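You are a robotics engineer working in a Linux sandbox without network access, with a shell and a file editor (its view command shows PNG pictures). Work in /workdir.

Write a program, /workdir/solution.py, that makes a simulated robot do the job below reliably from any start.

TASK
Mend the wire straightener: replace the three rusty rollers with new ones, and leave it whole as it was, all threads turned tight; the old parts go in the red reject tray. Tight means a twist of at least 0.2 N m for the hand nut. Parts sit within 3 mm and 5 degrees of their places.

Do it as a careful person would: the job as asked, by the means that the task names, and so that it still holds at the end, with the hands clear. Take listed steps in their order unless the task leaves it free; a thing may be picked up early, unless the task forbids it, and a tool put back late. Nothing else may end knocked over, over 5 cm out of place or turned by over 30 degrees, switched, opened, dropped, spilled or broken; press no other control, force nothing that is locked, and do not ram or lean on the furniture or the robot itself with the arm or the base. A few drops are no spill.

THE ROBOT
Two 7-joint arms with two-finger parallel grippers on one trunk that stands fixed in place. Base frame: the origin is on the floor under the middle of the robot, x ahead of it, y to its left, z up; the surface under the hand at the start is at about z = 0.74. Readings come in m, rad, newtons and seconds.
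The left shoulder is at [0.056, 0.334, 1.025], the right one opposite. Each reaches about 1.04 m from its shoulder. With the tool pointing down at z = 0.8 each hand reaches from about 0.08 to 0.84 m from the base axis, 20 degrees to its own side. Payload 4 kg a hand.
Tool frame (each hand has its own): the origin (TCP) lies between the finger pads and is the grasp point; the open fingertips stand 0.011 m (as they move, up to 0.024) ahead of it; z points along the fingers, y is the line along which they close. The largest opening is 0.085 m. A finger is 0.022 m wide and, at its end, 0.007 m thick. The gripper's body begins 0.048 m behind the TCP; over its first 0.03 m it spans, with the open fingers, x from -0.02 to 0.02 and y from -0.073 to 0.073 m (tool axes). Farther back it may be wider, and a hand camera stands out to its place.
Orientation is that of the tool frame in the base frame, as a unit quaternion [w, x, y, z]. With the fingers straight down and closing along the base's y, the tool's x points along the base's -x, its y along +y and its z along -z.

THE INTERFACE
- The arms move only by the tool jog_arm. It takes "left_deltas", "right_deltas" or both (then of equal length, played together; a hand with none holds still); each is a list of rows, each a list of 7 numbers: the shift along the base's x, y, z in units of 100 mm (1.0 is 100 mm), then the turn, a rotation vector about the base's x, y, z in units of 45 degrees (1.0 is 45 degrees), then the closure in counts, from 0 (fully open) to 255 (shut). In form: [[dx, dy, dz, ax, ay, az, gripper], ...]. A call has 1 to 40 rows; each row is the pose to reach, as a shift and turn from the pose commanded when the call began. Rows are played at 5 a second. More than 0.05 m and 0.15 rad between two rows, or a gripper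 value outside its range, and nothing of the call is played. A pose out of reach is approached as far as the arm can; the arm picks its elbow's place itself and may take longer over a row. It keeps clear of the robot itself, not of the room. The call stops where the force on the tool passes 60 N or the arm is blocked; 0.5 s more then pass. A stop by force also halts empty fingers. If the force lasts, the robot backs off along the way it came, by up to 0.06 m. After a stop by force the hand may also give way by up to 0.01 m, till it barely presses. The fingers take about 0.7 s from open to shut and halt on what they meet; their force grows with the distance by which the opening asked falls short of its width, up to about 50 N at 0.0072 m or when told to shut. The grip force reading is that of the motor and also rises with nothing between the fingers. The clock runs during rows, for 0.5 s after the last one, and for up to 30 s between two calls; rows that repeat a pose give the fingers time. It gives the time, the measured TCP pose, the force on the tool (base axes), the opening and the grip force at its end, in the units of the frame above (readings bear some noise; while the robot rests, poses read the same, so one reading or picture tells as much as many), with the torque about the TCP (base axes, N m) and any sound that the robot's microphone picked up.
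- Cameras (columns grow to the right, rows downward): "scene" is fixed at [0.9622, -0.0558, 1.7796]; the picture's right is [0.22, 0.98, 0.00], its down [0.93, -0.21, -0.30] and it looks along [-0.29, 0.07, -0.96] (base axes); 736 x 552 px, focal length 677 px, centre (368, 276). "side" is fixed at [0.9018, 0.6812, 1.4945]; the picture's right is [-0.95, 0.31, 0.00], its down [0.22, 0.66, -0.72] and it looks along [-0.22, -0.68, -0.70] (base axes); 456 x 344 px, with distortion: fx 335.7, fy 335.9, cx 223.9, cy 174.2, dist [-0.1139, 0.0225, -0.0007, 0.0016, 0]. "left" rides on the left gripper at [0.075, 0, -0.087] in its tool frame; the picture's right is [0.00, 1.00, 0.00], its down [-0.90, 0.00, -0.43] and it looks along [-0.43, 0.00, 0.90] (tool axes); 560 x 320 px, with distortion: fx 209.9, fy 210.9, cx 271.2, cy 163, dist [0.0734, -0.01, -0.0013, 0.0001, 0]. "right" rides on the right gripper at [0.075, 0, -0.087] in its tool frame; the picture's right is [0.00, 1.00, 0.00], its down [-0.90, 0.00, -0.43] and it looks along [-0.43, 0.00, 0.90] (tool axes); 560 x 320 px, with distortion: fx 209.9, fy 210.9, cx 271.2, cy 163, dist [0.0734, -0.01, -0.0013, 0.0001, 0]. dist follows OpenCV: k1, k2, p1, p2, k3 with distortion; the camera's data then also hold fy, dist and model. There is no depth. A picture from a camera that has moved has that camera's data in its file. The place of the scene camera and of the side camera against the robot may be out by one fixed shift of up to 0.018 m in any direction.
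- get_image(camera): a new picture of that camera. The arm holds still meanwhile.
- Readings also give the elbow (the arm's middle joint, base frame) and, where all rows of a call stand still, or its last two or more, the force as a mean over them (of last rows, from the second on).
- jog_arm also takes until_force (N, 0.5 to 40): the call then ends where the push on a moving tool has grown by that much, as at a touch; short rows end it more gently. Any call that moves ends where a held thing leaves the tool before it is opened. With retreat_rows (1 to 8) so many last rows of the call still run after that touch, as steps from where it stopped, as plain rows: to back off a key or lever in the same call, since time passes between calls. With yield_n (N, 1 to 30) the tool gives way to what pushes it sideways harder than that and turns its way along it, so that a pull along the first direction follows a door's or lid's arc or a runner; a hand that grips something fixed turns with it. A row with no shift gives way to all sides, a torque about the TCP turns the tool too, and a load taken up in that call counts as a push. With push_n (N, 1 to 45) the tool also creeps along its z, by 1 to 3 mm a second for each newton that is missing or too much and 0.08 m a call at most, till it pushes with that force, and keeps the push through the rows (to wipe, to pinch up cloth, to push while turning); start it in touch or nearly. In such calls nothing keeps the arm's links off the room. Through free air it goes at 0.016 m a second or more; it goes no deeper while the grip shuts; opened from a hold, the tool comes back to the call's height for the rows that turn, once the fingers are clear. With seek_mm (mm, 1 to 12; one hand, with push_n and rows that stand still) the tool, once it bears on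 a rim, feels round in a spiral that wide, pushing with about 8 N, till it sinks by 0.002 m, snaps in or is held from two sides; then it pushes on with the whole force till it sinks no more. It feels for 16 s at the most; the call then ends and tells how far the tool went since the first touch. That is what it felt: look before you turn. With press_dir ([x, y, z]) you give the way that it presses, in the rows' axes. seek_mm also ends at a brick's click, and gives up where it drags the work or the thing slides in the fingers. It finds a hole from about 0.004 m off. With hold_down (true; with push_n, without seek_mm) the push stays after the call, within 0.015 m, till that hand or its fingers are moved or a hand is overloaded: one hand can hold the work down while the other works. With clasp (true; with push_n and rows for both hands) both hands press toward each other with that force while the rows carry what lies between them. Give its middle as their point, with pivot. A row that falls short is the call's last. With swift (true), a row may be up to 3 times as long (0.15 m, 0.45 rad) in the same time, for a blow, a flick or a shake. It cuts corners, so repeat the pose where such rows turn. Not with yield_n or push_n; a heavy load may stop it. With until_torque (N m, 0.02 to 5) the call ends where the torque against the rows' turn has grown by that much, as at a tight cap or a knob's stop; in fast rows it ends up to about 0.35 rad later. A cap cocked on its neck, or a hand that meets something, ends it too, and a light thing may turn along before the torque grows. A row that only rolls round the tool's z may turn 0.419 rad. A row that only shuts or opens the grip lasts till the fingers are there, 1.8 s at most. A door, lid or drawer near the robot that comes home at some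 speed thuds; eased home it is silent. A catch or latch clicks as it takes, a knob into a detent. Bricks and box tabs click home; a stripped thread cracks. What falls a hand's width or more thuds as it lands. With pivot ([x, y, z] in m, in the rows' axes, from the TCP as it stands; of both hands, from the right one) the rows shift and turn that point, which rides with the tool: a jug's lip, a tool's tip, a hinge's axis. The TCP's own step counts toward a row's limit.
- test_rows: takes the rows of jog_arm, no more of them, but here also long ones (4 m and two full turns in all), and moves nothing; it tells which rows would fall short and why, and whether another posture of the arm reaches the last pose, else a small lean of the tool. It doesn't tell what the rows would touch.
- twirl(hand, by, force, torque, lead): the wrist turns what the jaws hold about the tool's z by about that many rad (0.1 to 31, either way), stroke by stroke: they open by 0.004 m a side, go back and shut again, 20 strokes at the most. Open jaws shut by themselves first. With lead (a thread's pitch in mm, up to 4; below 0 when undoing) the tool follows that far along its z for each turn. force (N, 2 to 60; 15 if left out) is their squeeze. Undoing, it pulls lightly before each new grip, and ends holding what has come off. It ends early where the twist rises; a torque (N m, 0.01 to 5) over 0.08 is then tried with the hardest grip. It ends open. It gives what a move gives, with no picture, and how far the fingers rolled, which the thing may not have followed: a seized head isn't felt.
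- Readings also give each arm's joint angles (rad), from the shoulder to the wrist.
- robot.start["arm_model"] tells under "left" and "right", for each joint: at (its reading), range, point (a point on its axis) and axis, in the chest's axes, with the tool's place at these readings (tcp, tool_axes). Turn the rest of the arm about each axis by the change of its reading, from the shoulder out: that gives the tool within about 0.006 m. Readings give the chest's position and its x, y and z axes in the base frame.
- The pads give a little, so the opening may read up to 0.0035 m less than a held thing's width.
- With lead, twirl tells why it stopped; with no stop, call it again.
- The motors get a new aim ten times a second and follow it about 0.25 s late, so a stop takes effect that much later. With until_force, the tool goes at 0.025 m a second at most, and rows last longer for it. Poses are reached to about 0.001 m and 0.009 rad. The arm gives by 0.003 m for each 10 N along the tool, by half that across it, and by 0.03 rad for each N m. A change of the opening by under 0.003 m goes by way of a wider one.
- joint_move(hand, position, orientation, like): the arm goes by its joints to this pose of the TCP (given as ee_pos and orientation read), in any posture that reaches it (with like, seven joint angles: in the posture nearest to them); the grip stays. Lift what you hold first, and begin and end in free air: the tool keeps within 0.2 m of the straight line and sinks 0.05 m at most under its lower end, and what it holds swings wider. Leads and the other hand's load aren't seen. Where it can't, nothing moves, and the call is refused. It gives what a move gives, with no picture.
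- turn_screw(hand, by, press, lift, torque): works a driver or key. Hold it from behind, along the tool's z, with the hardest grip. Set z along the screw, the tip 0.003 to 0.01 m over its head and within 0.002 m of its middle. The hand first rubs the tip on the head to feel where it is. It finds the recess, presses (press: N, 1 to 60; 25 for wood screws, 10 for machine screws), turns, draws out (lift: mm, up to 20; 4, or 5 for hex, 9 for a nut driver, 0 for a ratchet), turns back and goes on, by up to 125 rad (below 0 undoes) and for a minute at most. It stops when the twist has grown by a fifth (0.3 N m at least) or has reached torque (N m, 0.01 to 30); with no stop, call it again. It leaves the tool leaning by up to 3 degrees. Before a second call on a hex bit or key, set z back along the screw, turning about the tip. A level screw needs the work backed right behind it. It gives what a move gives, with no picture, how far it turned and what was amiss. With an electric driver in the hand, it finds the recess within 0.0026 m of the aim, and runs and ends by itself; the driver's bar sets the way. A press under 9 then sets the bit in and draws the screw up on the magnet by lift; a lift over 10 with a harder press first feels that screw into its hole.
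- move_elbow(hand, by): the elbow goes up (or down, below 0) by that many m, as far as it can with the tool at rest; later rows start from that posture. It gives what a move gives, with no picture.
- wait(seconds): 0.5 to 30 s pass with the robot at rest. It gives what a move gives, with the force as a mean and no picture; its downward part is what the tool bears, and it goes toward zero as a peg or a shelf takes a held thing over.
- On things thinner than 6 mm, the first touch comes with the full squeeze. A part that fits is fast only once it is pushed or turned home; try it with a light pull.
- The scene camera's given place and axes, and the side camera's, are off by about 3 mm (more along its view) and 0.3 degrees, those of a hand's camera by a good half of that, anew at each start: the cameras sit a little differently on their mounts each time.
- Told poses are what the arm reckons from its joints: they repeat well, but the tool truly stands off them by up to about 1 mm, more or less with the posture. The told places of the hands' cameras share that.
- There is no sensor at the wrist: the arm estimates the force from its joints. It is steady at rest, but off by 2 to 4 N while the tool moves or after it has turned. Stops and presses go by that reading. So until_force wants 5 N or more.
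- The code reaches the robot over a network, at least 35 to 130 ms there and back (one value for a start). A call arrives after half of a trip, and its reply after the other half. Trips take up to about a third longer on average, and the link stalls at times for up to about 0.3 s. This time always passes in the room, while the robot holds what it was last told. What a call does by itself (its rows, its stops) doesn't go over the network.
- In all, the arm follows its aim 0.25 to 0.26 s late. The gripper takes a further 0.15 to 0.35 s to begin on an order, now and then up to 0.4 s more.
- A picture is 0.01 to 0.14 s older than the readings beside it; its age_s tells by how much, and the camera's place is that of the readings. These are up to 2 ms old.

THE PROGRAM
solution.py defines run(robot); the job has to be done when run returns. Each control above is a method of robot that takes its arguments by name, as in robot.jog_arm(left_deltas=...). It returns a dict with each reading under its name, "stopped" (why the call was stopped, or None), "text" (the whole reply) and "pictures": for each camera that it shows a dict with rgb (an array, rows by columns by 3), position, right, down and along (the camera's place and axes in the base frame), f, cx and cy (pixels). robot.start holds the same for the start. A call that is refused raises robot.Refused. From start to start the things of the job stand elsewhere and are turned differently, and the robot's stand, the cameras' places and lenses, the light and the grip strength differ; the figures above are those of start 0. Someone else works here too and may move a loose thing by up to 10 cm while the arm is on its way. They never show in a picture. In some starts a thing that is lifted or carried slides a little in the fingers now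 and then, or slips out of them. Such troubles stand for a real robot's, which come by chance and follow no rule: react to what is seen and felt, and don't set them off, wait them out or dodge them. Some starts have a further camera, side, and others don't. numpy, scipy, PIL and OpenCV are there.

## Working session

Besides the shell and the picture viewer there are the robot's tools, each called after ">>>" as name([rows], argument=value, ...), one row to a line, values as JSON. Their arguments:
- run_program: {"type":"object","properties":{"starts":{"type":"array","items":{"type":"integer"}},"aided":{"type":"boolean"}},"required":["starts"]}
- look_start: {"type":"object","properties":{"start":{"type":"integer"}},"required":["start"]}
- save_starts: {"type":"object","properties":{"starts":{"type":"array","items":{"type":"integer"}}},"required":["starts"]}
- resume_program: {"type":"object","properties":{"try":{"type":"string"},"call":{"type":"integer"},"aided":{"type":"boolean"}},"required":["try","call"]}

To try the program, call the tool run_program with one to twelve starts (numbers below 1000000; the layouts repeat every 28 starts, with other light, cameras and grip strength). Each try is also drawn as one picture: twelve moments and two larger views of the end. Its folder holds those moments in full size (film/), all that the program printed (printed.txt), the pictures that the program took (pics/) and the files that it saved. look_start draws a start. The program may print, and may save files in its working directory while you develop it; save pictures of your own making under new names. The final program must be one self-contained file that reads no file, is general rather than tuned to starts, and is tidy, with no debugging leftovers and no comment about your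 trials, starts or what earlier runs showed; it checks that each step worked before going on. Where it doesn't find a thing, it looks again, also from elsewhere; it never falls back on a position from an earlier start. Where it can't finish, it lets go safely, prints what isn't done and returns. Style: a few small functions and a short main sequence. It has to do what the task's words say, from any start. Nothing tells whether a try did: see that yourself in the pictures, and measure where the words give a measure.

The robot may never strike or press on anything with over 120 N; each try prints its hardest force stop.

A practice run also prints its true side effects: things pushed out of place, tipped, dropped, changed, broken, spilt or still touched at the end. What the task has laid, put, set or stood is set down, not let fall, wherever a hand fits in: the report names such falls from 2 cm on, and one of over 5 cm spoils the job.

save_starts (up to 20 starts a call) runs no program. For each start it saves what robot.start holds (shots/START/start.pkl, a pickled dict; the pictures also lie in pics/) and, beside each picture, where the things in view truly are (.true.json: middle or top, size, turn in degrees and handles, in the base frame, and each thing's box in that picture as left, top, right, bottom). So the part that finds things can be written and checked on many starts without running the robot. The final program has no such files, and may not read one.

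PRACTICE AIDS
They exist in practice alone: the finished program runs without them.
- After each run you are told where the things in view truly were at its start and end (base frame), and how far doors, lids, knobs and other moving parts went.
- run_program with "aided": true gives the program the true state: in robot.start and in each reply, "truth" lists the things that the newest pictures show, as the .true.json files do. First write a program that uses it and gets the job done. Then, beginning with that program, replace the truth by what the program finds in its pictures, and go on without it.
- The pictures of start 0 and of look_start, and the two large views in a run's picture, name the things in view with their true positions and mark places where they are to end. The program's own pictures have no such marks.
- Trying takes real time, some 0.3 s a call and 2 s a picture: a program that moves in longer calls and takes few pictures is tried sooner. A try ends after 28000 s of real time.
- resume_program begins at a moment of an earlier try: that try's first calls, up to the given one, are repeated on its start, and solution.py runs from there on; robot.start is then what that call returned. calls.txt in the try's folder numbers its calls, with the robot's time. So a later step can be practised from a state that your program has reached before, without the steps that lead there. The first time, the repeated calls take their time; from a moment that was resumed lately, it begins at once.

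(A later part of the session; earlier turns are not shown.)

```bash
cd /workdir && cat src/a_model.py src/b_see.py
```

```text
"""Mend the wire straightener: take it apart, swap the rusty rollers and put it together again.

Every thing, the hands too, is modelled as a few rounded prisms. The same shapes serve to find
it in pictures, to tell what hides what, and to keep moves clear. Lengths are in metres.
"""
import contextlib
import itertools

import cv2
import numpy as np
from scipy.spatial.transform import Rotation

TABLE = 0.74
UP = np.array([0.0, 0.0, 1.0])
RNG = np.random.default_rng(0)


class Trouble(Exception):
    """A step could not be done."""


class Slipped(Trouble):
    """The part is not in the fingers."""


# ---------------------------------------------------------------- poses

def frame(shift=(0, 0, 0), turn=(0, 0, 0)):
    pose = np.eye(4)
    pose[:3, :3] = Rotation.from_rotvec(turn).as_matrix()
    pose[:3, 3] = shift
    return pose


def carried(pose, points):
    return points @ pose[:3, :3].T + pose[:3, 3]


def shifted(pose, shift):
    return frame(shift) @ pose


def turn_of(pose):
    return Rotation.from_matrix(pose[:3, :3]).as_rotvec()


def tilt_of(pose):
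    return np.arccos(min(abs(pose[2, 2]), 1.0))


def levelled(pose):
    return frame([*pose[:2, 3], TABLE], UP * np.arctan2(pose[1, 0], pose[0, 0]))


def wrapped(angle):
    return (angle + np.pi) % (2 * np.pi) - np.pi


inverse, norm = np.linalg.inv, np.linalg.norm


# ---------------------------------------------------------------- shapes

def block(length, width, bottom, top, x=0, y=0, corner=0):
    """An upright prism, given in mm. A flat one is only a marking or the mouth of a hole."""
    return np.array([x, y, bottom, top, length / 2, width / 2, corner]) / 1000


def disc(diameter, bottom, top, x=0, y=0):
    return block(diameter, diameter, bottom, top, x, y, diameter / 2)


LONG_ROW, SHORT_ROW, STUDS = (-93, -31, 31, 93), (-62, 0, 62), (-145, 145)
PINS = [(x, 20) for x in LONG_ROW] + [(x, -20) for x in SHORT_ROW]
ROLLER = [disc(43.4, 0, 18)] + [disc(ring, 18.6, 18.6) for ring in (27.3, 18.6, 12.3)]

# kind: (colour of the first prism, prisms)
KINDS = {
    "body": ("blue", [block(320.5, 100, 0, 19)]
             + [block(22, 59.5, 19, 54.8, x) for x in STUDS] + [disc(6.2, 55, 71.5, x) for x in STUDS]
             + [disc(6.5, 19, 53.6, *pin) for pin in PINS] + [disc(22.3, 19, 24, *pin) for pin in PINS]),
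    "roller": ("grey", ROLLER),
    "rusty roller": ("rust", ROLLER),
    "long bar": ("brass", [block(214.5, 20.4, 0, 12)] + [disc(10.6, 12.3, 12.3, x) for x in LONG_ROW]),
    "short bar": ("brass", [block(152.3, 20.4, 0, 12)] + [disc(10.6, 12.3, 12.3, x) for x in SHORT_ROW]),
    "guard": ("yellow", [block(70, 14.4, 6, top, corner=2) for top in (26.2, 6)] + [block(321, 93, 0, 4.5)]),
    "nut": ("grey", [disc(26.5, 0, 16), disc(8, 16, 16)]),
    "tray": ("red", [block(200, 130, 30, 30, corner=10), block(191, 121, 0, 3)]
             + [block(3, 124, 0, 30, x) for x in (-98.5, 98.5)]
             + [block(194, 3, 0, 30, 0, y) for y in (-63.5, 63.5)]),
    "board": ("wood", [block(230, 70, 0, 10)] + [disc(8, 10, 21, x) for x in (-70, 0, 70)]),
    "sheet": ("white", [block(420, 300, -160, 0, y=150)]),
}
SHEET_SLOPE = 1.0


def outline(prism, spacing, grow=0.0):
    """Points round the top of a prism, with their outward normals."""
    x, y, _, top, half_x, half_y, corner = prism
    half = np.array([half_x, half_y]) - corner
    points, normals = [], []
    for k in range(4):
        out = np.array([np.cos(k * np.pi / 2), np.sin(k * np.pi / 2)])
        along = np.array([-out[1], out[0]])
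        count = int(np.ceil(2 * half[1 - k % 2] / spacing - 1e-6))
        for t in (np.arange(count) + 0.5) / max(count, 1):
            points.append(half * (out + (2 * t - 1) * along))
            normals.append(out)
        count = int(np.ceil((corner + grow) * np.pi / 2 / spacing))
        for t in (np.arange(count) + 0.5) / max(count, 1) * np.pi / 2:
            points.append(half * (out + along))
            normals.append(np.cos(t) * out + np.sin(t) * along)
    normals = np.pad(normals, ((0, 0), (0, 1)))
    return np.pad(points, ((0, 0), (0, 1))) + (corner + grow) * normals + [x, y, top], normals


class Thing:
    """A rigid thing, placed in the room or on the thing that bears it."""

    def __init__(self, kind, place, bearer=None):
        self.kind, self.place, self.bearer = kind, place, bearer
        self.seat = place

    @property
    def prisms(self):
        return KINDS[self.kind][1]

    @property
    def round(self):
        return self.prisms[0][4] == self.prisms[0][6]

    @property
    def middle(self):
        return UP * self.prisms[0][2:4].mean()

    @property
    def pose(self):
        return self.bearer.pose @ self.place if self.bearer else self.place

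    def put(self, pose, bearer):
        self.bearer = bearer
        self.place = inverse(bearer.pose) @ pose if bearer else pose

    def distance(self, points, opaque=False):
        """Signed distance from each point to the thing, or to what of it hides the view."""
        x, y, z = carried(inverse(self.pose), points).T
        prisms = self.prisms[:1] if opaque and self.kind == "guard" else self.prisms
        nearest = np.inf
        for mid_x, mid_y, bottom, top, half_x, half_y, corner in prisms:
            if top > bottom:
                flat = beyond(abs(x - mid_x) - half_x + corner, abs(y - mid_y) - half_y + corner)
                nearest = np.minimum(nearest, beyond(flat - corner, np.maximum(bottom - z, z - top)))
        return nearest.T


def beyond(a, b):
    return np.hypot(np.maximum(a, 0), np.maximum(b, 0)) + np.minimum(np.maximum(a, b), 0)


def skin(prism, grow=0.0):
    """Points spread over the sides of a prism."""
    spacing = np.clip(min(prism[4:6]), 0.004, 0.016)
    ring = outline(prism, spacing, grow + 1e-5)[0]
    height = prism[3] - prism[2]
    return np.vstack([ring - UP * t for t in np.linspace(0, height, int(height / spacing / 1.5) + 2)])


def cloud(prisms):
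    return np.vstack([skin(prism) for prism in prisms])


def distances(points, things):
    """The distance from each point to the nearest of the things, up to 0.06."""
    least = np.full(points.shape[:-1], 0.06)
    for thing in things:
        size = max(norm(abs(p[:2]) + p[4:6]) + abs(p[2:4]).max() for p in thing.prisms)
        near = norm(points - thing.pose[:3, 3], axis=-1) < size + 0.08
        if near.any():
            margin = 0.012 * (thing.kind == "sheet")
            least[near] = np.minimum(least[near], thing.distance(points[near]) - margin)
    return least


def gap(points, things):
    return distances(points, things).min()
# ---------------------------------------------------------------- seeing

# Colours as log(red / green) and log(blue / green), less those of the table.
PALETTE = [("table", 0.0, 0.0), ("grey", 0.25, 0.16), ("blue", 0.08, 0.5), ("wood", 0.44, -0.11),
           ("floor", 0.28, -0.08), ("brass", 0.37, -0.42), ("yellow", 0.35, -1.3),
           ("rust", 0.52, 0.1), ("red", 1.15, 0.15)]
GRID = np.stack(np.meshgrid(np.arange(0.25, 1.15, 0.005), np.arange(-0.75, 0.75, 0.005)), -1)


class Picture:
    """A picture with its camera. Its part that the hands do not hide is marked as clear."""

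    def __init__(self, data, mount, hands):
        self.data, self.mount = data, mount
        rgb = cv2.GaussianBlur(np.float32(data["rgb"]), (0, 0), 0.6)
        self.shade = np.sqrt(rgb + 10)
        axes = np.column_stack([data["right"], data["down"], data["along"]])
        self.told = frame(data["position"], Rotation.from_matrix(axes).as_rotvec())
        logs = np.log(cv2.GaussianBlur(rgb, (0, 0), 0.8) + 4)
        tint = logs[..., ::2] - logs[..., 1:2]
        faded = tint.max(-1)
        table = faded < np.percentile(faded, 12) + 0.08
        self.tint = tint - np.median(tint[table], axis=0)
        self.light = logs.mean(-1) - np.median(logs[table].mean(-1))
        self.clear = ~self.covered(hands)

    def camera(self, change=np.zeros(6)):
        """The camera's pose, corrected for how it sits on its mount."""
        return self.told @ frame(*(self.mount + change).reshape(2, 3))

    def pixels(self, points, change=np.zeros(6)):
        x, y, z = np.moveaxis(carried(inverse(self.camera(change)), points), -1, 0)
        x, y = x / np.maximum(z, 1e-3), y / np.maximum(z, 1e-3)
        k1, k2, p1, p2, k3 = self.data.get("dist", np.zeros(5))
        r = np.minimum(x * x + y * y, 3.0)
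        gain = 1 + r * (k1 + r * (k2 + r * k3)) + np.clip(2 * (p1 * y + p2 * x), -0.1, 0.1)
        u = self.data["f"] * (x * gain + p2 * r) + self.data["cx"]
        v = self.data.get("fy", self.data["f"]) * (y * gain + p1 * r) + self.data["cy"]
        return np.stack([u, v], -1) - 0.5

    def coloured(self, colour):
        if colour == "white":
            return self.coloured("grey") & (self.light > 0.3)
        gaps = [norm(self.tint - entry[1:], axis=-1) for entry in PALETTE]
        return np.argmin(gaps, axis=0) == [entry[0] for entry in PALETTE].index(colour)

    def covered(self, things, grow=0.002):
        mask = np.zeros(self.shade.shape[:2], np.uint8)
        for thing in things:
            for prism in thing.prisms:
                points = carried(thing.pose, skin(prism, grow))
                points = points[carried(inverse(self.camera()), points)[:, 2] > 0.02]
                if len(points):
                    cv2.fillConvexPoly(mask, cv2.convexHull(np.int32(self.pixels(points))), 1)
        return mask > 0


def sample(image, pixels):
    """The image's values at a 2-d array of pixel positions; zero outside it."""
    return cv2.remap(np.float32(image), np.float32(pixels), None, cv2.INTER_LINEAR)


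def misfit(picture, thing):
    """The share of the thing's rim at which it is seen to fall short or to go on."""
    inside, outside = (outline(thing.prisms[0], 0.005, grow)[0] for grow in (-0.006, 0.008))

    def shows(colour, points):
        return sample(picture.coloured(colour), picture.pixels(carried(thing.pose, points[None])))

    colour = KINDS[thing.kind][0]
    return shows("table", inside).mean() + np.mean(shows(colour, outside) * shows(colour, outside * [1, 1, 0]))


def search(picture, thing, others, around=None, radius=0.16):
    """Where on the table the thing's top is best seen by its colour, and how well (0 to 1)."""
    face = thing.prisms[0]
    rest = frame(turn=[SHEET_SLOPE * (thing.kind == "sheet"), 0, 0])
    spacing = (face[4] + face[5]) / 8
    rim = outline(face, spacing)[0]
    inside = carried(rest, np.vstack([rim + (rim.mean(0) - rim) * t for t in (0.05, 0.2, 0.5)]))
    outside = carried(rest, outline(face, spacing, 0.008)[0])
    shown = picture.clear & ~picture.covered(t for t in others if t.kind not in ("tray", "board"))
    seen = picture.coloured(KINDS[thing.kind][0]) & shown
    hit = sample(seen, picture.pixels(np.insert(GRID, 2, TABLE + face[3], axis=-1))) > 0.5
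    if around is not None:
        hit &= norm(GRID - around[:2], axis=-1) < radius + face[4]
    if not hit.any():
        return thing.pose, 0.0
    if thing.kind == "body":
        seen = np.maximum(seen, 0.5 * ~picture.coloured("table"))
    layers = np.float32(np.dstack([seen * shown, shown]))

    def placed(places, points):
        flat = (points[..., 0] + 1j * points[..., 1]) * np.exp(1j * places[:, 2:])
        height = np.broadcast_to(points[..., 2] + TABLE, flat.shape)
        return np.stack([flat.real + places[:, :1], flat.imag + places[:, 1:2], height], -1)

    def share(places, points):
        coloured, known = sample(layers, picture.pixels(placed(places, points))).mean(1).T
        return coloured / np.maximum(known, 0.35 if thing.kind == "sheet" else 0.85)

    places = np.column_stack([RNG.choice(GRID[hit], 6000), RNG.uniform(-np.pi, np.pi, 6000)])
    for scatter in 0.7 ** np.arange(11):
        foot, tip = np.moveaxis(placed(places, rest[:3, [3, 2]].T), 1, 0)
        sight = picture.camera()[:3, 3] - foot
        facing = ((tip - foot) * sight).sum(1) > 0.35 * norm(sight, axis=1)
        scores = (share(places, inside) - share(places, outside)) * facing
        best = places[np.argsort(-scores)[:int(4 + 40 * scatter)]]
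        steps = RNG.normal(size=(500, 3)) * scatter * [spacing, spacing, 0.2]
        places = np.vstack([best, RNG.choice(best, 500) + steps])
    x, y, yaw = places[0]
    return frame([x, y, TABLE], UP * yaw) @ rest, scores.max()


def search_fallen(pictures, part, others, around):
    """The pose near a point, at any height and slant, that best fits the part's colour and edges."""
    hull = RNG.permutation(skin(part.prisms[0], -0.002) - part.middle)[:40] * [1, 1, 0.8]
    rims = np.concatenate([outline(prism, prism[5] / 2) for prism in part.prisms if prism[5] < 0.03], 1)
    edges, normals = RNG.permutation(rims, axis=1)[:, :60]
    layers = [np.dstack([picture.coloured(KINDS[part.kind][0]) & picture.clear, picture.clear])
              for picture in pictures]

    def coloured(points):
        seen, known = sum(sample(layer, picture.pixels(points)).mean(1)
                          for layer, picture in zip(layers, pictures)).T
        return seen / np.maximum(known, 1.5)

    def placed(poses, points):
        return points @ Rotation.from_quat(poses[:, 3:]).inv().as_matrix() + poses[:, None, :3]

    def score(poses, width):
        sides = [placed(poses, edges - part.middle + side * normals) for side in (-width, width)]
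        steps = np.array([norm(np.subtract(*(sample(picture.shade, picture.pixels(side)) for side in sides)),
                               axis=-1) for picture in pictures]) ** 2
        body = placed(poses, hull)
        sunk = (distances(body[:, :16], others) < 0) | (body[:, :16, 2] < TABLE)
        return coloured(body) + (steps / (steps + 0.5)).mean((0, 2)) - 2 * sunk.mean(1)

    middles = RNG.uniform([-0.14, -0.14, 0.005], [0.14, 0.14, 0.095], (30000, 3)) + [*around[:2], TABLE]
    for scatter in (0.008, 0.004):
        likely = coloured(middles[:, None] + RNG.normal(size=(8, 3)) * part.prisms[0][5] / 3) ** 4
        likely = likely * (distances(middles, others) > -0.004) + 1e-9
        middles = RNG.normal(RNG.choice(middles, 15000, p=likely / likely.sum()), scatter)
    angles = RNG.normal(size=(15000, 3)) * [9, 0.25 if part.round else 0.1, 0.25]
    angles[::4, 2] = np.pi / 2
    poses = np.hstack([middles, Rotation.from_euler("ZYX", angles).as_quat()])
    for scatter in 0.8 ** np.arange(12):
        width = 0.001 + 0.001 * scatter
        poses = poses[np.argsort(-score(poses, width))[:int(5 + 200 * scatter ** 2)]]
        steps = RNG.normal(size=(len(poses), 16, 7)) * np.repeat([0.003, 0.0015 / part.prisms[0][4]], [3, 4])
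        trials = poses[:, None] + scatter * steps * np.sign(np.arange(16))[:, None]
        poses = trials[np.arange(len(poses)), score(trials.reshape(-1, 7), width).reshape(-1, 16).argmax(1)]
    best = poses[score(poses, width).argmax()]
    return frame(best[:3], Rotation.from_quat(best[3:]).as_rotvec()) @ frame(-part.middle)


def visible_edges(picture, parts, things):
    """Points on the parts' upper edges that nothing hides, with their outward normals."""
    eye = picture.camera()[:3, 3]
    spacing = 2.5 * norm(eye - parts[0].pose[:3, 3]) / picture.data["f"]
    edges = [(part.pose, *outline(prism, spacing * (1 if prism[6] else 2)))
             for part in parts for prism in part.prisms]
    points = np.vstack([carried(pose, ring) for pose, ring, _ in edges])
    normals = np.vstack([out @ pose[:3, :3].T for pose, _, out in edges])
    shown = sample(picture.clear, picture.pixels(points[None]))[0] == 1
    sight = (eye - points) / norm(eye - points, axis=1, keepdims=True)
    rays = points[:, None] + sight[:, None] * np.geomspace(0.001, 0.1, 30)[:, None]
    for thing in things:
        if thing.kind not in ("hand", "tray", "sheet"):
            shown &= thing.distance(rays, opaque=True).min(1) > -0.0003
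    return points[shown], normals[shown]


OFFSETS = np.arange(-24, 24.1, 0.5)


def edge_profiles(picture, thing, things):
    """Edge strength across each expected edge, and how the edges move with thing and camera."""
    parts = [thing] + [part for part in things if part.bearer is thing]
    points, normals = visible_edges(picture, parts, things)
    if len(points) == 0:
        return np.zeros((0, len(OFFSETS))), np.zeros((0, 12))
    pixels = picture.pixels(points)
    along = picture.pixels(points + 1e-4 * np.cross(thing.pose[:3, 2], normals)) - pixels
    across = along[:, ::-1] * [-1, 1] / norm(along, axis=1, keepdims=True)
    line = pixels[:, None] + across[:, None] * OFFSETS[:, None]
    shade = cv2.remap(picture.shade, np.float32(line), None, cv2.INTER_CUBIC,
                      borderMode=cv2.BORDER_REPLICATE)
    slope = np.gradient(shade, 0.5, axis=1)
    strength = norm(slope - 0.5 * slope.mean(-1, keepdims=True), axis=-1)
    local = carried(inverse(thing.pose), points)
    moves = [picture.pixels(carried(thing.pose @ frame(d[:3], d[3:6]), local), d[6:]) - pixels
             for d in np.eye(12) * 1e-5]
    return strength ** 2 / (strength ** 2 + 0.1 ** 2), np.einsum("knd,nd->nk", moves, across) / 1e-5


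def nearest_edges(strength, window):
    """For each profile, the offset in pixels of the likeliest edge and its weight."""
    before, at, after = strength[:, :-2], strength[:, 1:-1], strength[:, 2:]
    bend = np.minimum(before - 2 * at + after, -1e-9)
    offset = OFFSETS[1:-1] + 0.25 * np.clip((before - after) / bend, -1, 1)
    weight = at * ((at > before) & (at >= after)) * np.exp(-0.5 * (offset / window) ** 2)
    choice = np.arange(len(at)), weight.argmax(1)
    return offset[choice], weight[choice]


def align(pictures, thing, things, spread, mount_spread=np.zeros(6)):
    """Fit the thing's pose, and the camera's mount, to the edges seen. Gives the share found.

    The spreads tell how far each may be out: three shifts and three turns, in its own axes.
    """
    spread = np.append(spread, mount_spread)
    moved = np.zeros(12)
    for window in (None, None, 1.5, 1.0, 0.8, 0.8):
        profiles = [edge_profiles(picture, thing, things) for picture in pictures]
        strength, motion = (np.vstack(part) for part in zip(*profiles))
        if len(strength) < 12:
            return 0.0
        motion = motion * spread
        if window:
            offset, weight = nearest_edges(strength, window)
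            pull = motion.T * weight
            step = np.linalg.solve(pull @ motion + np.eye(12), pull @ offset - moved)
        else:
            step = best_leap(strength, motion, moved)
        moved += step
        thing.put(thing.pose @ frame(*(step * spread)[:6].reshape(2, 3)), thing.bearer)
        pictures[0].mount += (step * spread)[6:]
    return weight.mean()


def best_leap(strength, motion, moved):
    """Search widely for the change that lays the most expected edges on seen ones."""
    rows = np.arange(0, len(strength), len(strength) // 400 + 1)
    ridges = strength - cv2.blur(strength, (15, 1))
    best = np.zeros((1, 12))
    for scatter in 0.65 ** np.arange(8):
        leaps = np.vstack([best, RNG.choice(best, 1000) + scatter * RNG.normal(size=(1000, 12))])
        columns = np.clip(np.rint(2 * (leaps @ motion[rows].T - OFFSETS[0])), 0, len(OFFSETS) - 1)
        scores = ridges[rows, np.int32(columns)].mean(1) - 0.002 * ((leaps + moved) ** 2).sum(1)
        best = leaps[np.argsort(-scores)[:15]] * motion.any(0)
    return best[0]
```

```bash
cd /workdir && cat src/c_arm.py src/d_find.py
```

```text
# ---------------------------------------------------------------- arms

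WIDE_OPEN = 0.0853
WRIST = np.array([0, 0, -0.31])
DOWNWARD = frame(turn=[np.pi, 0, 0])


def fingertip(width):
    """How far the fingertips stand ahead of the TCP at this opening."""
    return np.sqrt(0.05715 ** 2 - (width / 2 - 0.0049) ** 2) - 0.0325


def tool(position, heading, lean):
    """The tool with its camera toward the heading and its fingers leaning out that way."""
    return frame(position, UP * heading) @ frame(turn=[0, -lean, 0]) @ DOWNWARD


def hand_prisms(width):
    half, tip = 500 * width, 1000 * fingertip(width)
    prisms = [block(40, 146, -78, -48), disc(90, -150, -70), disc(104, -370, -150),
              block(30, 44, -130, -72, -52), block(44, 44, -128, -80, 85), block(60, 100, -200, -140, 60)]
    for side in (-1, 1):
        prisms += [block(22, 7, tip - 38, tip, 0, side * (half + 3.5)),
                   block(15, 13, tip - 38, tip - 8.5, 0, side * (half + 6.5)),
                   block(36, 28, -60, tip - 40, 0, side * (half + 17))]
    return prisms


class Arm(Thing):
    """A hand: its measured pose, the pose last commanded (aim) and its camera's mount."""

    def __init__(self, job, name):
        super().__init__("hand", np.eye(4))
        side = 1 if name == "left" else -1
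        self.job, self.name = job, name
        self.shoulder = np.array([0.06, 0.33 * side, 1.025])
        self.home = tool([0.55, 0.5 * side, 1.1], -0.5 * side, 0.6)
        self.mount, self.opening = np.zeros(6), WIDE_OPEN
        self.note(job.robot.start)
        self.aim = self.place

    @property
    def prisms(self):
        return hand_prisms(self.read("gripper_width"))

    @property
    def load(self):
        return next((thing for thing in self.job.things if thing.bearer is self), None)

    def read(self, reading):
        return np.array(self.reply[f"{self.name}_{reading}"])

    def note(self, reply):
        self.reply = reply
        turn = Rotation.from_quat(np.roll(self.read("orientation"), -1))
        self.place = frame(self.read("ee_pos"), turn.as_rotvec())

    def picture(self):
        return self.job.picture(self.name, self.mount)

    def bearing(self, pose):
        return np.arctan2(*(pose[:3, 3] - self.shoulder)[1::-1])

    def stretch(self, pose):
        return norm(carried(pose, WRIST) - self.shoulder)

    def spelled(self, pose):
        """A pose as position, swing from upright, and heading within the wrist's range."""
        swing = np.cross(-UP, pose[:3, 2]) / np.sinc(tilt_of(pose) / np.pi)
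        ahead = (frame(turn=-swing) @ pose)[:2, 0]
        heading = self.bearing(pose) + wrapped(np.arctan2(ahead[1], ahead[0]) - self.bearing(pose))
        return np.array([*pose[:3, 3], *swing[:2], heading])

    def roll(self, pose):
        return self.spelled(pose)[5] - self.bearing(pose)

    def reaches(self, pose, most=0.725):
        outward = pose[:2, 2] @ [np.cos(self.bearing(pose)), np.sin(self.bearing(pose))]
        across = -self.bearing(pose) * np.sign(self.shoulder[1])
        return 0.33 < self.stretch(pose) < most and outward > -0.25 and across < 0.95

    def line(self, start, end, step=0.04):
        a, b = self.spelled(start), self.spelled(end)
        count = int(max(norm((b - a)[:3]) / step, norm((b - a)[3:]) / 0.12)) + 1
        return [frame(v[:3], [*v[3:5], 0]) @ tool((0, 0, 0), v[5], 0)
                for v in np.linspace(a, b, count + 1)[1:]]

    def play(self, poses, **options):
        """Go through the poses. Gives the reason if the move was stopped."""
        closure = 255 * (1 - self.opening / WIDE_OPEN)
        for first in range(0, len(poses), 40):
            some = poses[first:first + 40]
            rows = np.array([[*(pose - self.aim)[:3, 3] * 10,
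                              *turn_of(pose @ inverse(self.aim)) / (np.pi / 4), closure] for pose in some])
            self.note(self.job.robot.jog_arm(**{f"{self.name}_deltas": rows.tolist()}, **options))
            stopped, self.aim = self.reply["stopped"], some[-1]
            give = 0.002 + 0.0008 * norm(self.read("force"))
            if stopped and "until_force" in options:
                self.aim = min(self.line(poses[0], self.aim, 0.0003), key=lambda p: norm(p - self.pose))
            elif stopped or "push_n" in options or norm((self.pose - self.aim)[:3, 3]) > give:
                self.aim = self.pose
            if self.load and abs(self.read("gripper_width") - GRIPS[self.load.kind][0]) > 0.005:
                self.load.put(self.load.pose, None)
                raise Slipped("a part slipped from the fingers")
            if stopped:
                return stopped
        return None

    def grip(self, opening):
        self.opening = opening
        self.play([self.aim])

    def settle(self, pose):
        """Go to a pose nearby and take out the error that the arm reports there."""
        self.play(self.line(self.aim, pose, 0.02))
        if norm((pose - self.pose)[:3, 3]) > 0.001 or norm(turn_of(pose @ inverse(self.pose))) > 0.008:
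            self.play(self.line(self.aim, pose @ inverse(self.pose) @ self.aim))

    def rise(self, height, step=0.015, **options):
        return self.play(self.line(self.aim, shifted(self.aim, UP * height), step), **options)

    def lower(self, depth):
        """Go down gently until something bears the hand."""
        return self.rise(-depth, 0.003, until_force=8)


# ---------------------------------------------------------------- planning

# kind: (width in the fingers, opening to come down with, fingertips' height over its foot)
GRIPS = {"roller": (0.044, 0.053, 0.002), "rusty roller": (0.044, 0.053, 0.002),
         "long bar": (0.02, 0.031, 0.0025), "short bar": (0.02, 0.031, 0.0025),
         "guard": (0.014, 0.035, 0.008), "nut": (0.026, 0.037, 0.0025)}
HAND_CLOUDS = {kind: cloud(hand_prisms(grip[1])) for kind, grip in GRIPS.items()}
LEANS = (0, 0.2, 0.35, 0.5, 0.65, 0.8, 0.95, 1.1)
HOVER = 0.05


class Job:
    """The robot and all that is known of the things on the table."""

    def __init__(self, robot):
        self.robot = robot
        self.arms = [Arm(self, "left"), Arm(self, "right")]
        self.scene_mount = np.zeros(6)
        self.bare = None
        self.body, self.tray, self.board, self.sheet = (
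            Thing(kind, np.eye(4)) for kind in ("body", "tray", "board", "sheet"))
        self.things = self.arms + [self.body, self.tray, self.board, self.sheet]
        self.rollers = [self.fitted("roller", x, y, 24) for x, y in PINS]
        self.bars = [self.fitted("long bar", 0, 20, 42), self.fitted("short bar", 0, -20, 42)]
        self.guard = self.fitted("guard", 0, 0, 55)
        self.nuts = [self.fitted("nut", x, 0, 60) for x in STUDS]
        self.spares = [Thing("roller", np.eye(4)) for _ in range(3)]
        self.things += self.spares

    def fitted(self, kind, *seat):
        self.things.append(Thing(kind, frame(np.array(seat) / 1000), self.body))
        return self.things[-1]

    def apart_from(self, *things):
        return [other for other in self.things if other not in things and other.bearer not in things]

    def lying(self, *but):
        """All things that are not a hand or in one, but for those given and what they bear."""
        return self.apart_from(*self.arms, *but)

    def picture(self, camera="scene", mount=None):
        data = self.robot.get_image(camera=camera)["pictures"][camera]
        return Picture(data, self.scene_mount if mount is None else mount, self.arms)


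def hand_gap(job, part, pose):
    """How freely the opened hand stands at a pose, the part itself aside."""
    points = carried(pose, HAND_CLOUDS[part.kind])
    return gap(points, job.lying(part)) if points[:, 2].min() > TABLE - 0.002 else -1.0


def hold(part, lean, higher=0.0):
    """The tool's pose in the part's axes when it grips the part with that lean."""
    width, _, height = GRIPS[part.kind]
    pad = height + higher + 0.010 * np.cos(lean) + 0.011 * np.sin(lean)
    return tool(UP * pad, 0, lean) @ frame([0, 0, 0.010 - fingertip(width)])


def workable(arm, pose):
    return arm.reaches(pose) and arm.reaches(shifted(pose, UP * HOVER)) and abs(arm.roll(pose)) < 2.81


def effort(arm, pose):
    stretch, roll = arm.stretch(shifted(pose, UP * HOVER)), abs(arm.roll(pose))
    return 2 * tilt_of(pose) + 0.2 * roll + 5 * max(roll - 2.5, 0) + 2 * stretch + 40 * max(stretch - 0.705, 0)


def stance(job, arm, part, where, grip, turns):
    """The best (cost, tool pose) that holds the part at a place, turned one of so many ways."""
    poses = [where @ frame(turn=UP * turn) @ grip for turn in np.arange(turns) * 2 * np.pi / turns]
    best = np.inf, None
    for pose in sorted((p for p in poses if workable(arm, p)), key=lambda p: effort(arm, p)):
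        if effort(arm, pose) < best[0]:
            room = hand_gap(job, part, pose)
            cost = effort(arm, pose) + (300 * max(0.005 - room, 0)) ** 2
            if room > -0.002 and cost < best[0]:
                best = cost, pose
    return best


def choose_grip(job, part, goal=None, arms=None, leans=LEANS):
    """The best (cost, arm, tool pose, grip) to take the part so that it can go to the goal."""
    best = np.inf, None, None, None
    turns = 36 if part.round else 1
    heights = (0, 0.003, 0.006, 0.009) if part.kind.endswith("roller") else (0,)
    for higher, lean, arm, flip in itertools.product(heights, leans, arms or job.arms,
                                                     (0,) if part.round else (0, np.pi)):
        grip = frame(turn=UP * flip) @ hold(part, lean, higher)
        cost, pose = stance(job, arm, part, part.pose, grip, turns)
        cost += 200 * higher
        if goal is not None and cost < best[0]:
            cost += stance(job, arm, part, goal, grip, turns)[0]
        if cost < best[0]:
            best = cost, arm, pose, grip
    return best


def free_places(job, part, arm, grip):
    """Bare places on the table to which the arm can bring the part, the handiest first."""
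    foot, yaw = cloud(part.prisms), turn_of(part.pose)[2]
    places = [frame([x, y, TABLE], UP * (yaw + turn)) for x in np.arange(0.32, 0.95, 0.03)
              for y in np.arange(-0.66, 0.67, 0.03) for turn in np.arange(-2.4, 2.5, 0.4)]
    places = [place for place in places if arm.reaches(place @ grip, 0.69)]
    places.sort(key=lambda place: norm((place - part.pose)[:3, 3])
                + 0.08 * norm(turn_of(place @ inverse(part.pose))))
    for room in (0.05, 0.025):
        for place in places:
            points = carried(place, foot)
            cells = (points[None, :, :2] - GRID[0, 0]) / 0.005
            if sample(job.bare, cells).min() > 0.5 and gap(points, job.lying(part)) > room:
                yield place


def tray_places(job, part):
    for x, y in itertools.product((0, -0.058, 0.058, -0.03, 0.03), (0, -0.02, 0.02)):
        place = job.tray.pose @ frame([x, y, 0.004])
        if gap(carried(place, cloud(part.prisms)) + UP * 0.008, job.lying(part)) > 0.006:
            yield place


def routes(arm, goal):
    """Ways from the hand's pose to the goal, as lists of corners, the shortest first."""
    direct = arm.line(arm.aim, goal)
    ways = [[goal]]
    for height in max(arm.aim[2, 3], goal[2, 3]) + np.array([0, 0.015, 0.03, 0.05, 0.08, 0.12, 0.2]):
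        above = [shifted(pose, UP * (height - pose[2, 3])) for pose in (arm.aim, goal)]
        ways += [above[:1] + [goal], above[1:] + [goal], above + [goal]]
    for size in np.linspace(0.02, 0.25, 300):
        picks = np.sort(RNG.integers(len(direct), size=RNG.integers(1, 3)))
        ways.append([shifted(direct[k], size * RNG.uniform([-1, -1, -0.2], 1)) for k in picks] + [goal])
    return sorted(ways, key=lambda way: 0.03 * len(way) + norm(
        np.diff([pose[:3, 3] for pose in [arm.aim] + way], axis=0) * [1, 1, 2], axis=1).sum())


def travel(job, arm, goal):
    """Move through free air, clear of all things, with the other arm out of the way."""
    for other in job.arms:
        if other is not arm and goal is not arm.home and norm(other.aim - other.home) > 0.05:
            travel(job, other, other.home)
    load, others = arm.load, job.apart_from(arm)
    points = cloud(arm.prisms + hand_prisms(max(arm.opening, arm.read("gripper_width")))[6:])
    if load:
        points = np.vstack([points, carried(load.place, cloud(load.prisms))])

    def room(pose):
        return min(gap(carried(pose, points), others), carried(pose, points)[:, 2].min() - TABLE)

    needed = min(0.012, room(arm.aim) - 0.002, room(goal) - 0.002)
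    for way in routes(arm, goal):
        legs = list(zip([arm.aim] + way, way))
        fine = [pose for leg in legs for pose in arm.line(*leg, 0.015)]
        if all(arm.reaches(pose, 0.73) for pose in fine) and all(room(pose) > needed for pose in fine):
            stopped = arm.play([pose for leg in legs for pose in arm.line(*leg) + [leg[1]]])
            if stopped:
                raise Trouble(f"the {arm.name} arm was stopped on its way ({stopped})")
            return
    raise Trouble(f"no clear way for the {arm.name} arm")


def go_home(job):
    for arm in job.arms:
        if norm(arm.aim - arm.home) > 0.05:
            travel(job, arm, arm.home)


# ---------------------------------------------------------------- finding

# How far a pose may be out before a look: three shifts and three turns, in the thing's axes.
ON_TABLE = (0.005, 0.005, 0.0005, 0.003, 0.003, 0.03)
ON_SEAT = (0.001, 0.001, 0.002, 0.01, 0.01, 0.005)
ASKEW = (0.004, 0.004, 0.005, 0.2, 0.2, 0.03)
IN_HAND = (0.003, 0.0005, 0.003, 0.005, 0.06, 0.006)
WELL_SEEN, BODY_SEEN = 0.54, 0.68      # shares of a thing's edges that must be found


def views(job, arm, point, distance, rolls):
    """Poses, one for each roll of the wrist, in which the hand points at the point from afar."""
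    hand, options = cloud(hand_prisms(WIDE_OPEN)), itertools.product(LEANS + (-0.2,), (0, 0.05, 0.1, 0.2))
    stands = [frame(point, UP * arm.bearing(frame(point))) @ tool((0, 0, 0), 0, lean)
              @ frame(-UP * (distance + more))
              for lean, more in sorted(options, key=lambda option: abs(option[0]) + 5 * option[1])]
    for stand in stands:
        poses = [stand @ frame(turn=-UP * roll) for roll in rolls]
        if arm.reaches(stand, 0.715) and all(gap(carried(p, hand), job.lying()) > 0.02 for p in poses):
            return poses[::1 if arm.roll(arm.aim) < 0 else -1]
    return []


def photograph(job, point, distance, rolls=(-1.7, 0, 1.7), arms=None):
    """Pictures of a point from several sides, by the nearer hand that gets there."""
    for arm in sorted(arms or job.arms, key=lambda arm: norm(arm.pose[:3, 3] - point) + bool(arm.load)):
        pictures = []
        for pose in views(job, arm, point, distance, rolls):
            arm.opening = 0 if arm.load else WIDE_OPEN
            travel(job, arm, pose)
            pictures.append(arm.picture())
        if pictures:
            return pictures
    return []


def spot(job, picture, thing, around=None):
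    """Search one picture for a thing that lies on the table, and note its pose if it is there."""
    pose, share = search(picture, thing, job.lying(thing), around)
    if share < (0.75 if thing.round else 0.55):
        return False
    if pose[:3, 0] @ thing.pose[:3, 0] < 0 and thing is not job.sheet:
        pose = pose @ frame(turn=UP * np.pi)
    guesses = itertools.product((0, -0.018, 0.018), (0, np.pi)) if thing is job.body else [(0, 0)]
    fits = [(0, pose)]
    for slide, turn in [] if thing is job.sheet else guesses:
        thing.put(pose @ frame([slide, 0, 0], UP * turn), None)
        fits.append((align([picture], thing, job.things, ON_TABLE), thing.pose))
    thing.put(max(fits, key=lambda fit: fit[0])[1], None)
    return True


def find(job, thing, around=None):
    """Look for a thing with the scene camera, then with the hands from several places."""
    if any(arm.load for arm in job.arms) and spot(job, job.picture(), thing, around):
        return
    go_home(job)
    if spot(job, job.picture(), thing, around):
        return
    sweep = [np.array([x, y, TABLE]) for y in (0.35, 0, -0.35) for x in (0.55, 0.85)]
    for point in ([] if around is None else [around]) + sweep:
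        if any(spot(job, picture, thing) for picture in photograph(job, point, 0.25, [0])):
            return
    raise Trouble(f"cannot find the {thing.kind}")


def find_fallen(job, part):
    """Look from several sides for a part that may lie on or against other things."""
    last = point = carried(part.pose, part.middle)
    for radius in (0.15, 0.3, 1.0):
        part.put(levelled(frame(point)), None)
        pictures = photograph(job, part.pose[:3, 3] + UP * 0.03, 0.13)
        if pictures:
            part.put(search_fallen(pictures, part, job.lying(part), point), None)
            if align(pictures, part, job.things, np.multiply(ASKEW, 0.4)) > WELL_SEEN:
                return
        go_home(job)
        point = search(job.picture(), part, job.lying(part), last, radius)[0][:3, 3]
    find(job, part)


def notice_changes(job):
    """Find anew each thing that the scene camera does not show in its place."""
    picture = job.picture()
    for thing in job.lying(job.sheet):
        if thing.bearer is None and tilt_of(thing.pose) < 0.5 and misfit(picture, thing) > 0.12:
            spot(job, picture, thing, thing.pose[:3, 3])


def look(job, picture, thing):
    """Measure a thing on the table in a hand's picture. False if it is not where it was."""
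    before = thing.pose
    thing.put(levelled(before), None)
    seen = align([picture], thing, job.things, ON_TABLE)
    if seen > (BODY_SEEN if thing is job.body else WELL_SEEN) and misfit(picture, thing) < 0.18:
        return norm((thing.pose - before)[:2, 3]) < 0.02
    thing.put(before, None)
    if thing.kind in GRIPS:
        find_fallen(job, thing)
    else:
        find(job, thing, before[:3, 3])
    return False


def look_round(job, arm, part):
    """Measure a part that may lie on or against something. False if it is not where it was."""
    pictures = photograph(job, carried(part.pose, part.middle), 0.09, arms=[arm]) or [arm.picture()]
    for thing in (job.body, job.board):
        before = thing.pose
        if align(pictures, thing, job.things, ON_TABLE) < WELL_SEEN:
            thing.put(before, None)
    if align(pictures, part, job.things, ASKEW) > WELL_SEEN:
        return True
    find_fallen(job, part)
    return False


def unfold(job):
    """Lift both hands clear of the table's things and bring the arms into their home posture."""
    for arm in job.arms:
        arm.rise(1.12 - arm.pose[2, 3], 0.04)
    for arm in job.arms:
        turn = np.roll(Rotation.from_rotvec(turn_of(arm.home)).as_quat(), 1)
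        arm.note(job.robot.joint_move(hand=arm.name, position=arm.home[:3, 3].tolist(),
                                      orientation=turn.tolist(), like=[-0.7, 0.2, 0, 1.5, 0, 1, 0.9]))
        arm.aim = arm.home


def calibrate(job, arm):
    """Learn how the hand's camera sits, from views of the straightener with the wrist rolled."""
    for _ in range(3):
        pictures = photograph(job, job.body.pose[:3, 3], 0.15, arms=[arm])
        if pictures:
            align(pictures, job.body, job.things, (0.008, 0.008, 0, 0, 0, 0.02))
            if align(pictures, job.body, job.things, ON_TABLE, [0.002] * 3 + [0.004] * 3) > BODY_SEEN:
                return
        arm.mount[:] = 0
        find(job, job.body)
    raise Trouble("cannot make out the straightener from near")


def survey(job):
    """Find all things, and the bare parts of the table."""
    find(job, job.body)
    find(job, job.sheet)
    for arm in job.arms:
        calibrate(job, arm)
    go_home(job)
    pictures = [job.picture()] + [arm.picture() for arm in job.arms]
    align(pictures[:1], job.body, job.things, np.zeros(6), [0.01] * 3 + [0.003] * 3)
    for thing in [job.sheet, job.tray, job.board] + job.spares:
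        if not spot(job, pictures[0], thing):
            find(job, thing)
    ground = np.insert(GRID, 2, TABLE, axis=-1)
    bare = sum(sample(picture.coloured("table"), picture.pixels(ground)) for picture in pictures)
    bare = cv2.morphologyEx(np.uint8(bare > 0.5), cv2.MORPH_CLOSE, np.ones((5, 5)))
    job.bare = cv2.erode(bare, np.ones((9, 9)))


def rusty_rollers(job):
    """Tell the three rusty rollers from the others by their colour, once they lie bare."""
    ring = outline(disc(36, 18, 18), 0.003)[0]
    for distance in (0.16, 0.2, 0.13):
        pictures = photograph(job, job.body.pose[:3, 3], distance)
        if pictures and look(job, pictures[-1], job.body):
            rings = np.array([carried(roller.pose, ring) for roller in job.rollers])
            redness = np.max([np.median(sample(picture.tint[..., 0] * picture.clear, picture.pixels(rings)), 1)
                              for picture in pictures], axis=0)
            order = np.argsort(-redness)
            if redness[order[2]] - redness[order[3]] > 0.12:
                for k in order[:3]:
                    job.rollers[k].kind = "rusty roller"
                return [job.rollers[k] for k in order[:3]]
    raise Trouble("cannot tell which three rollers are rusty")
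```

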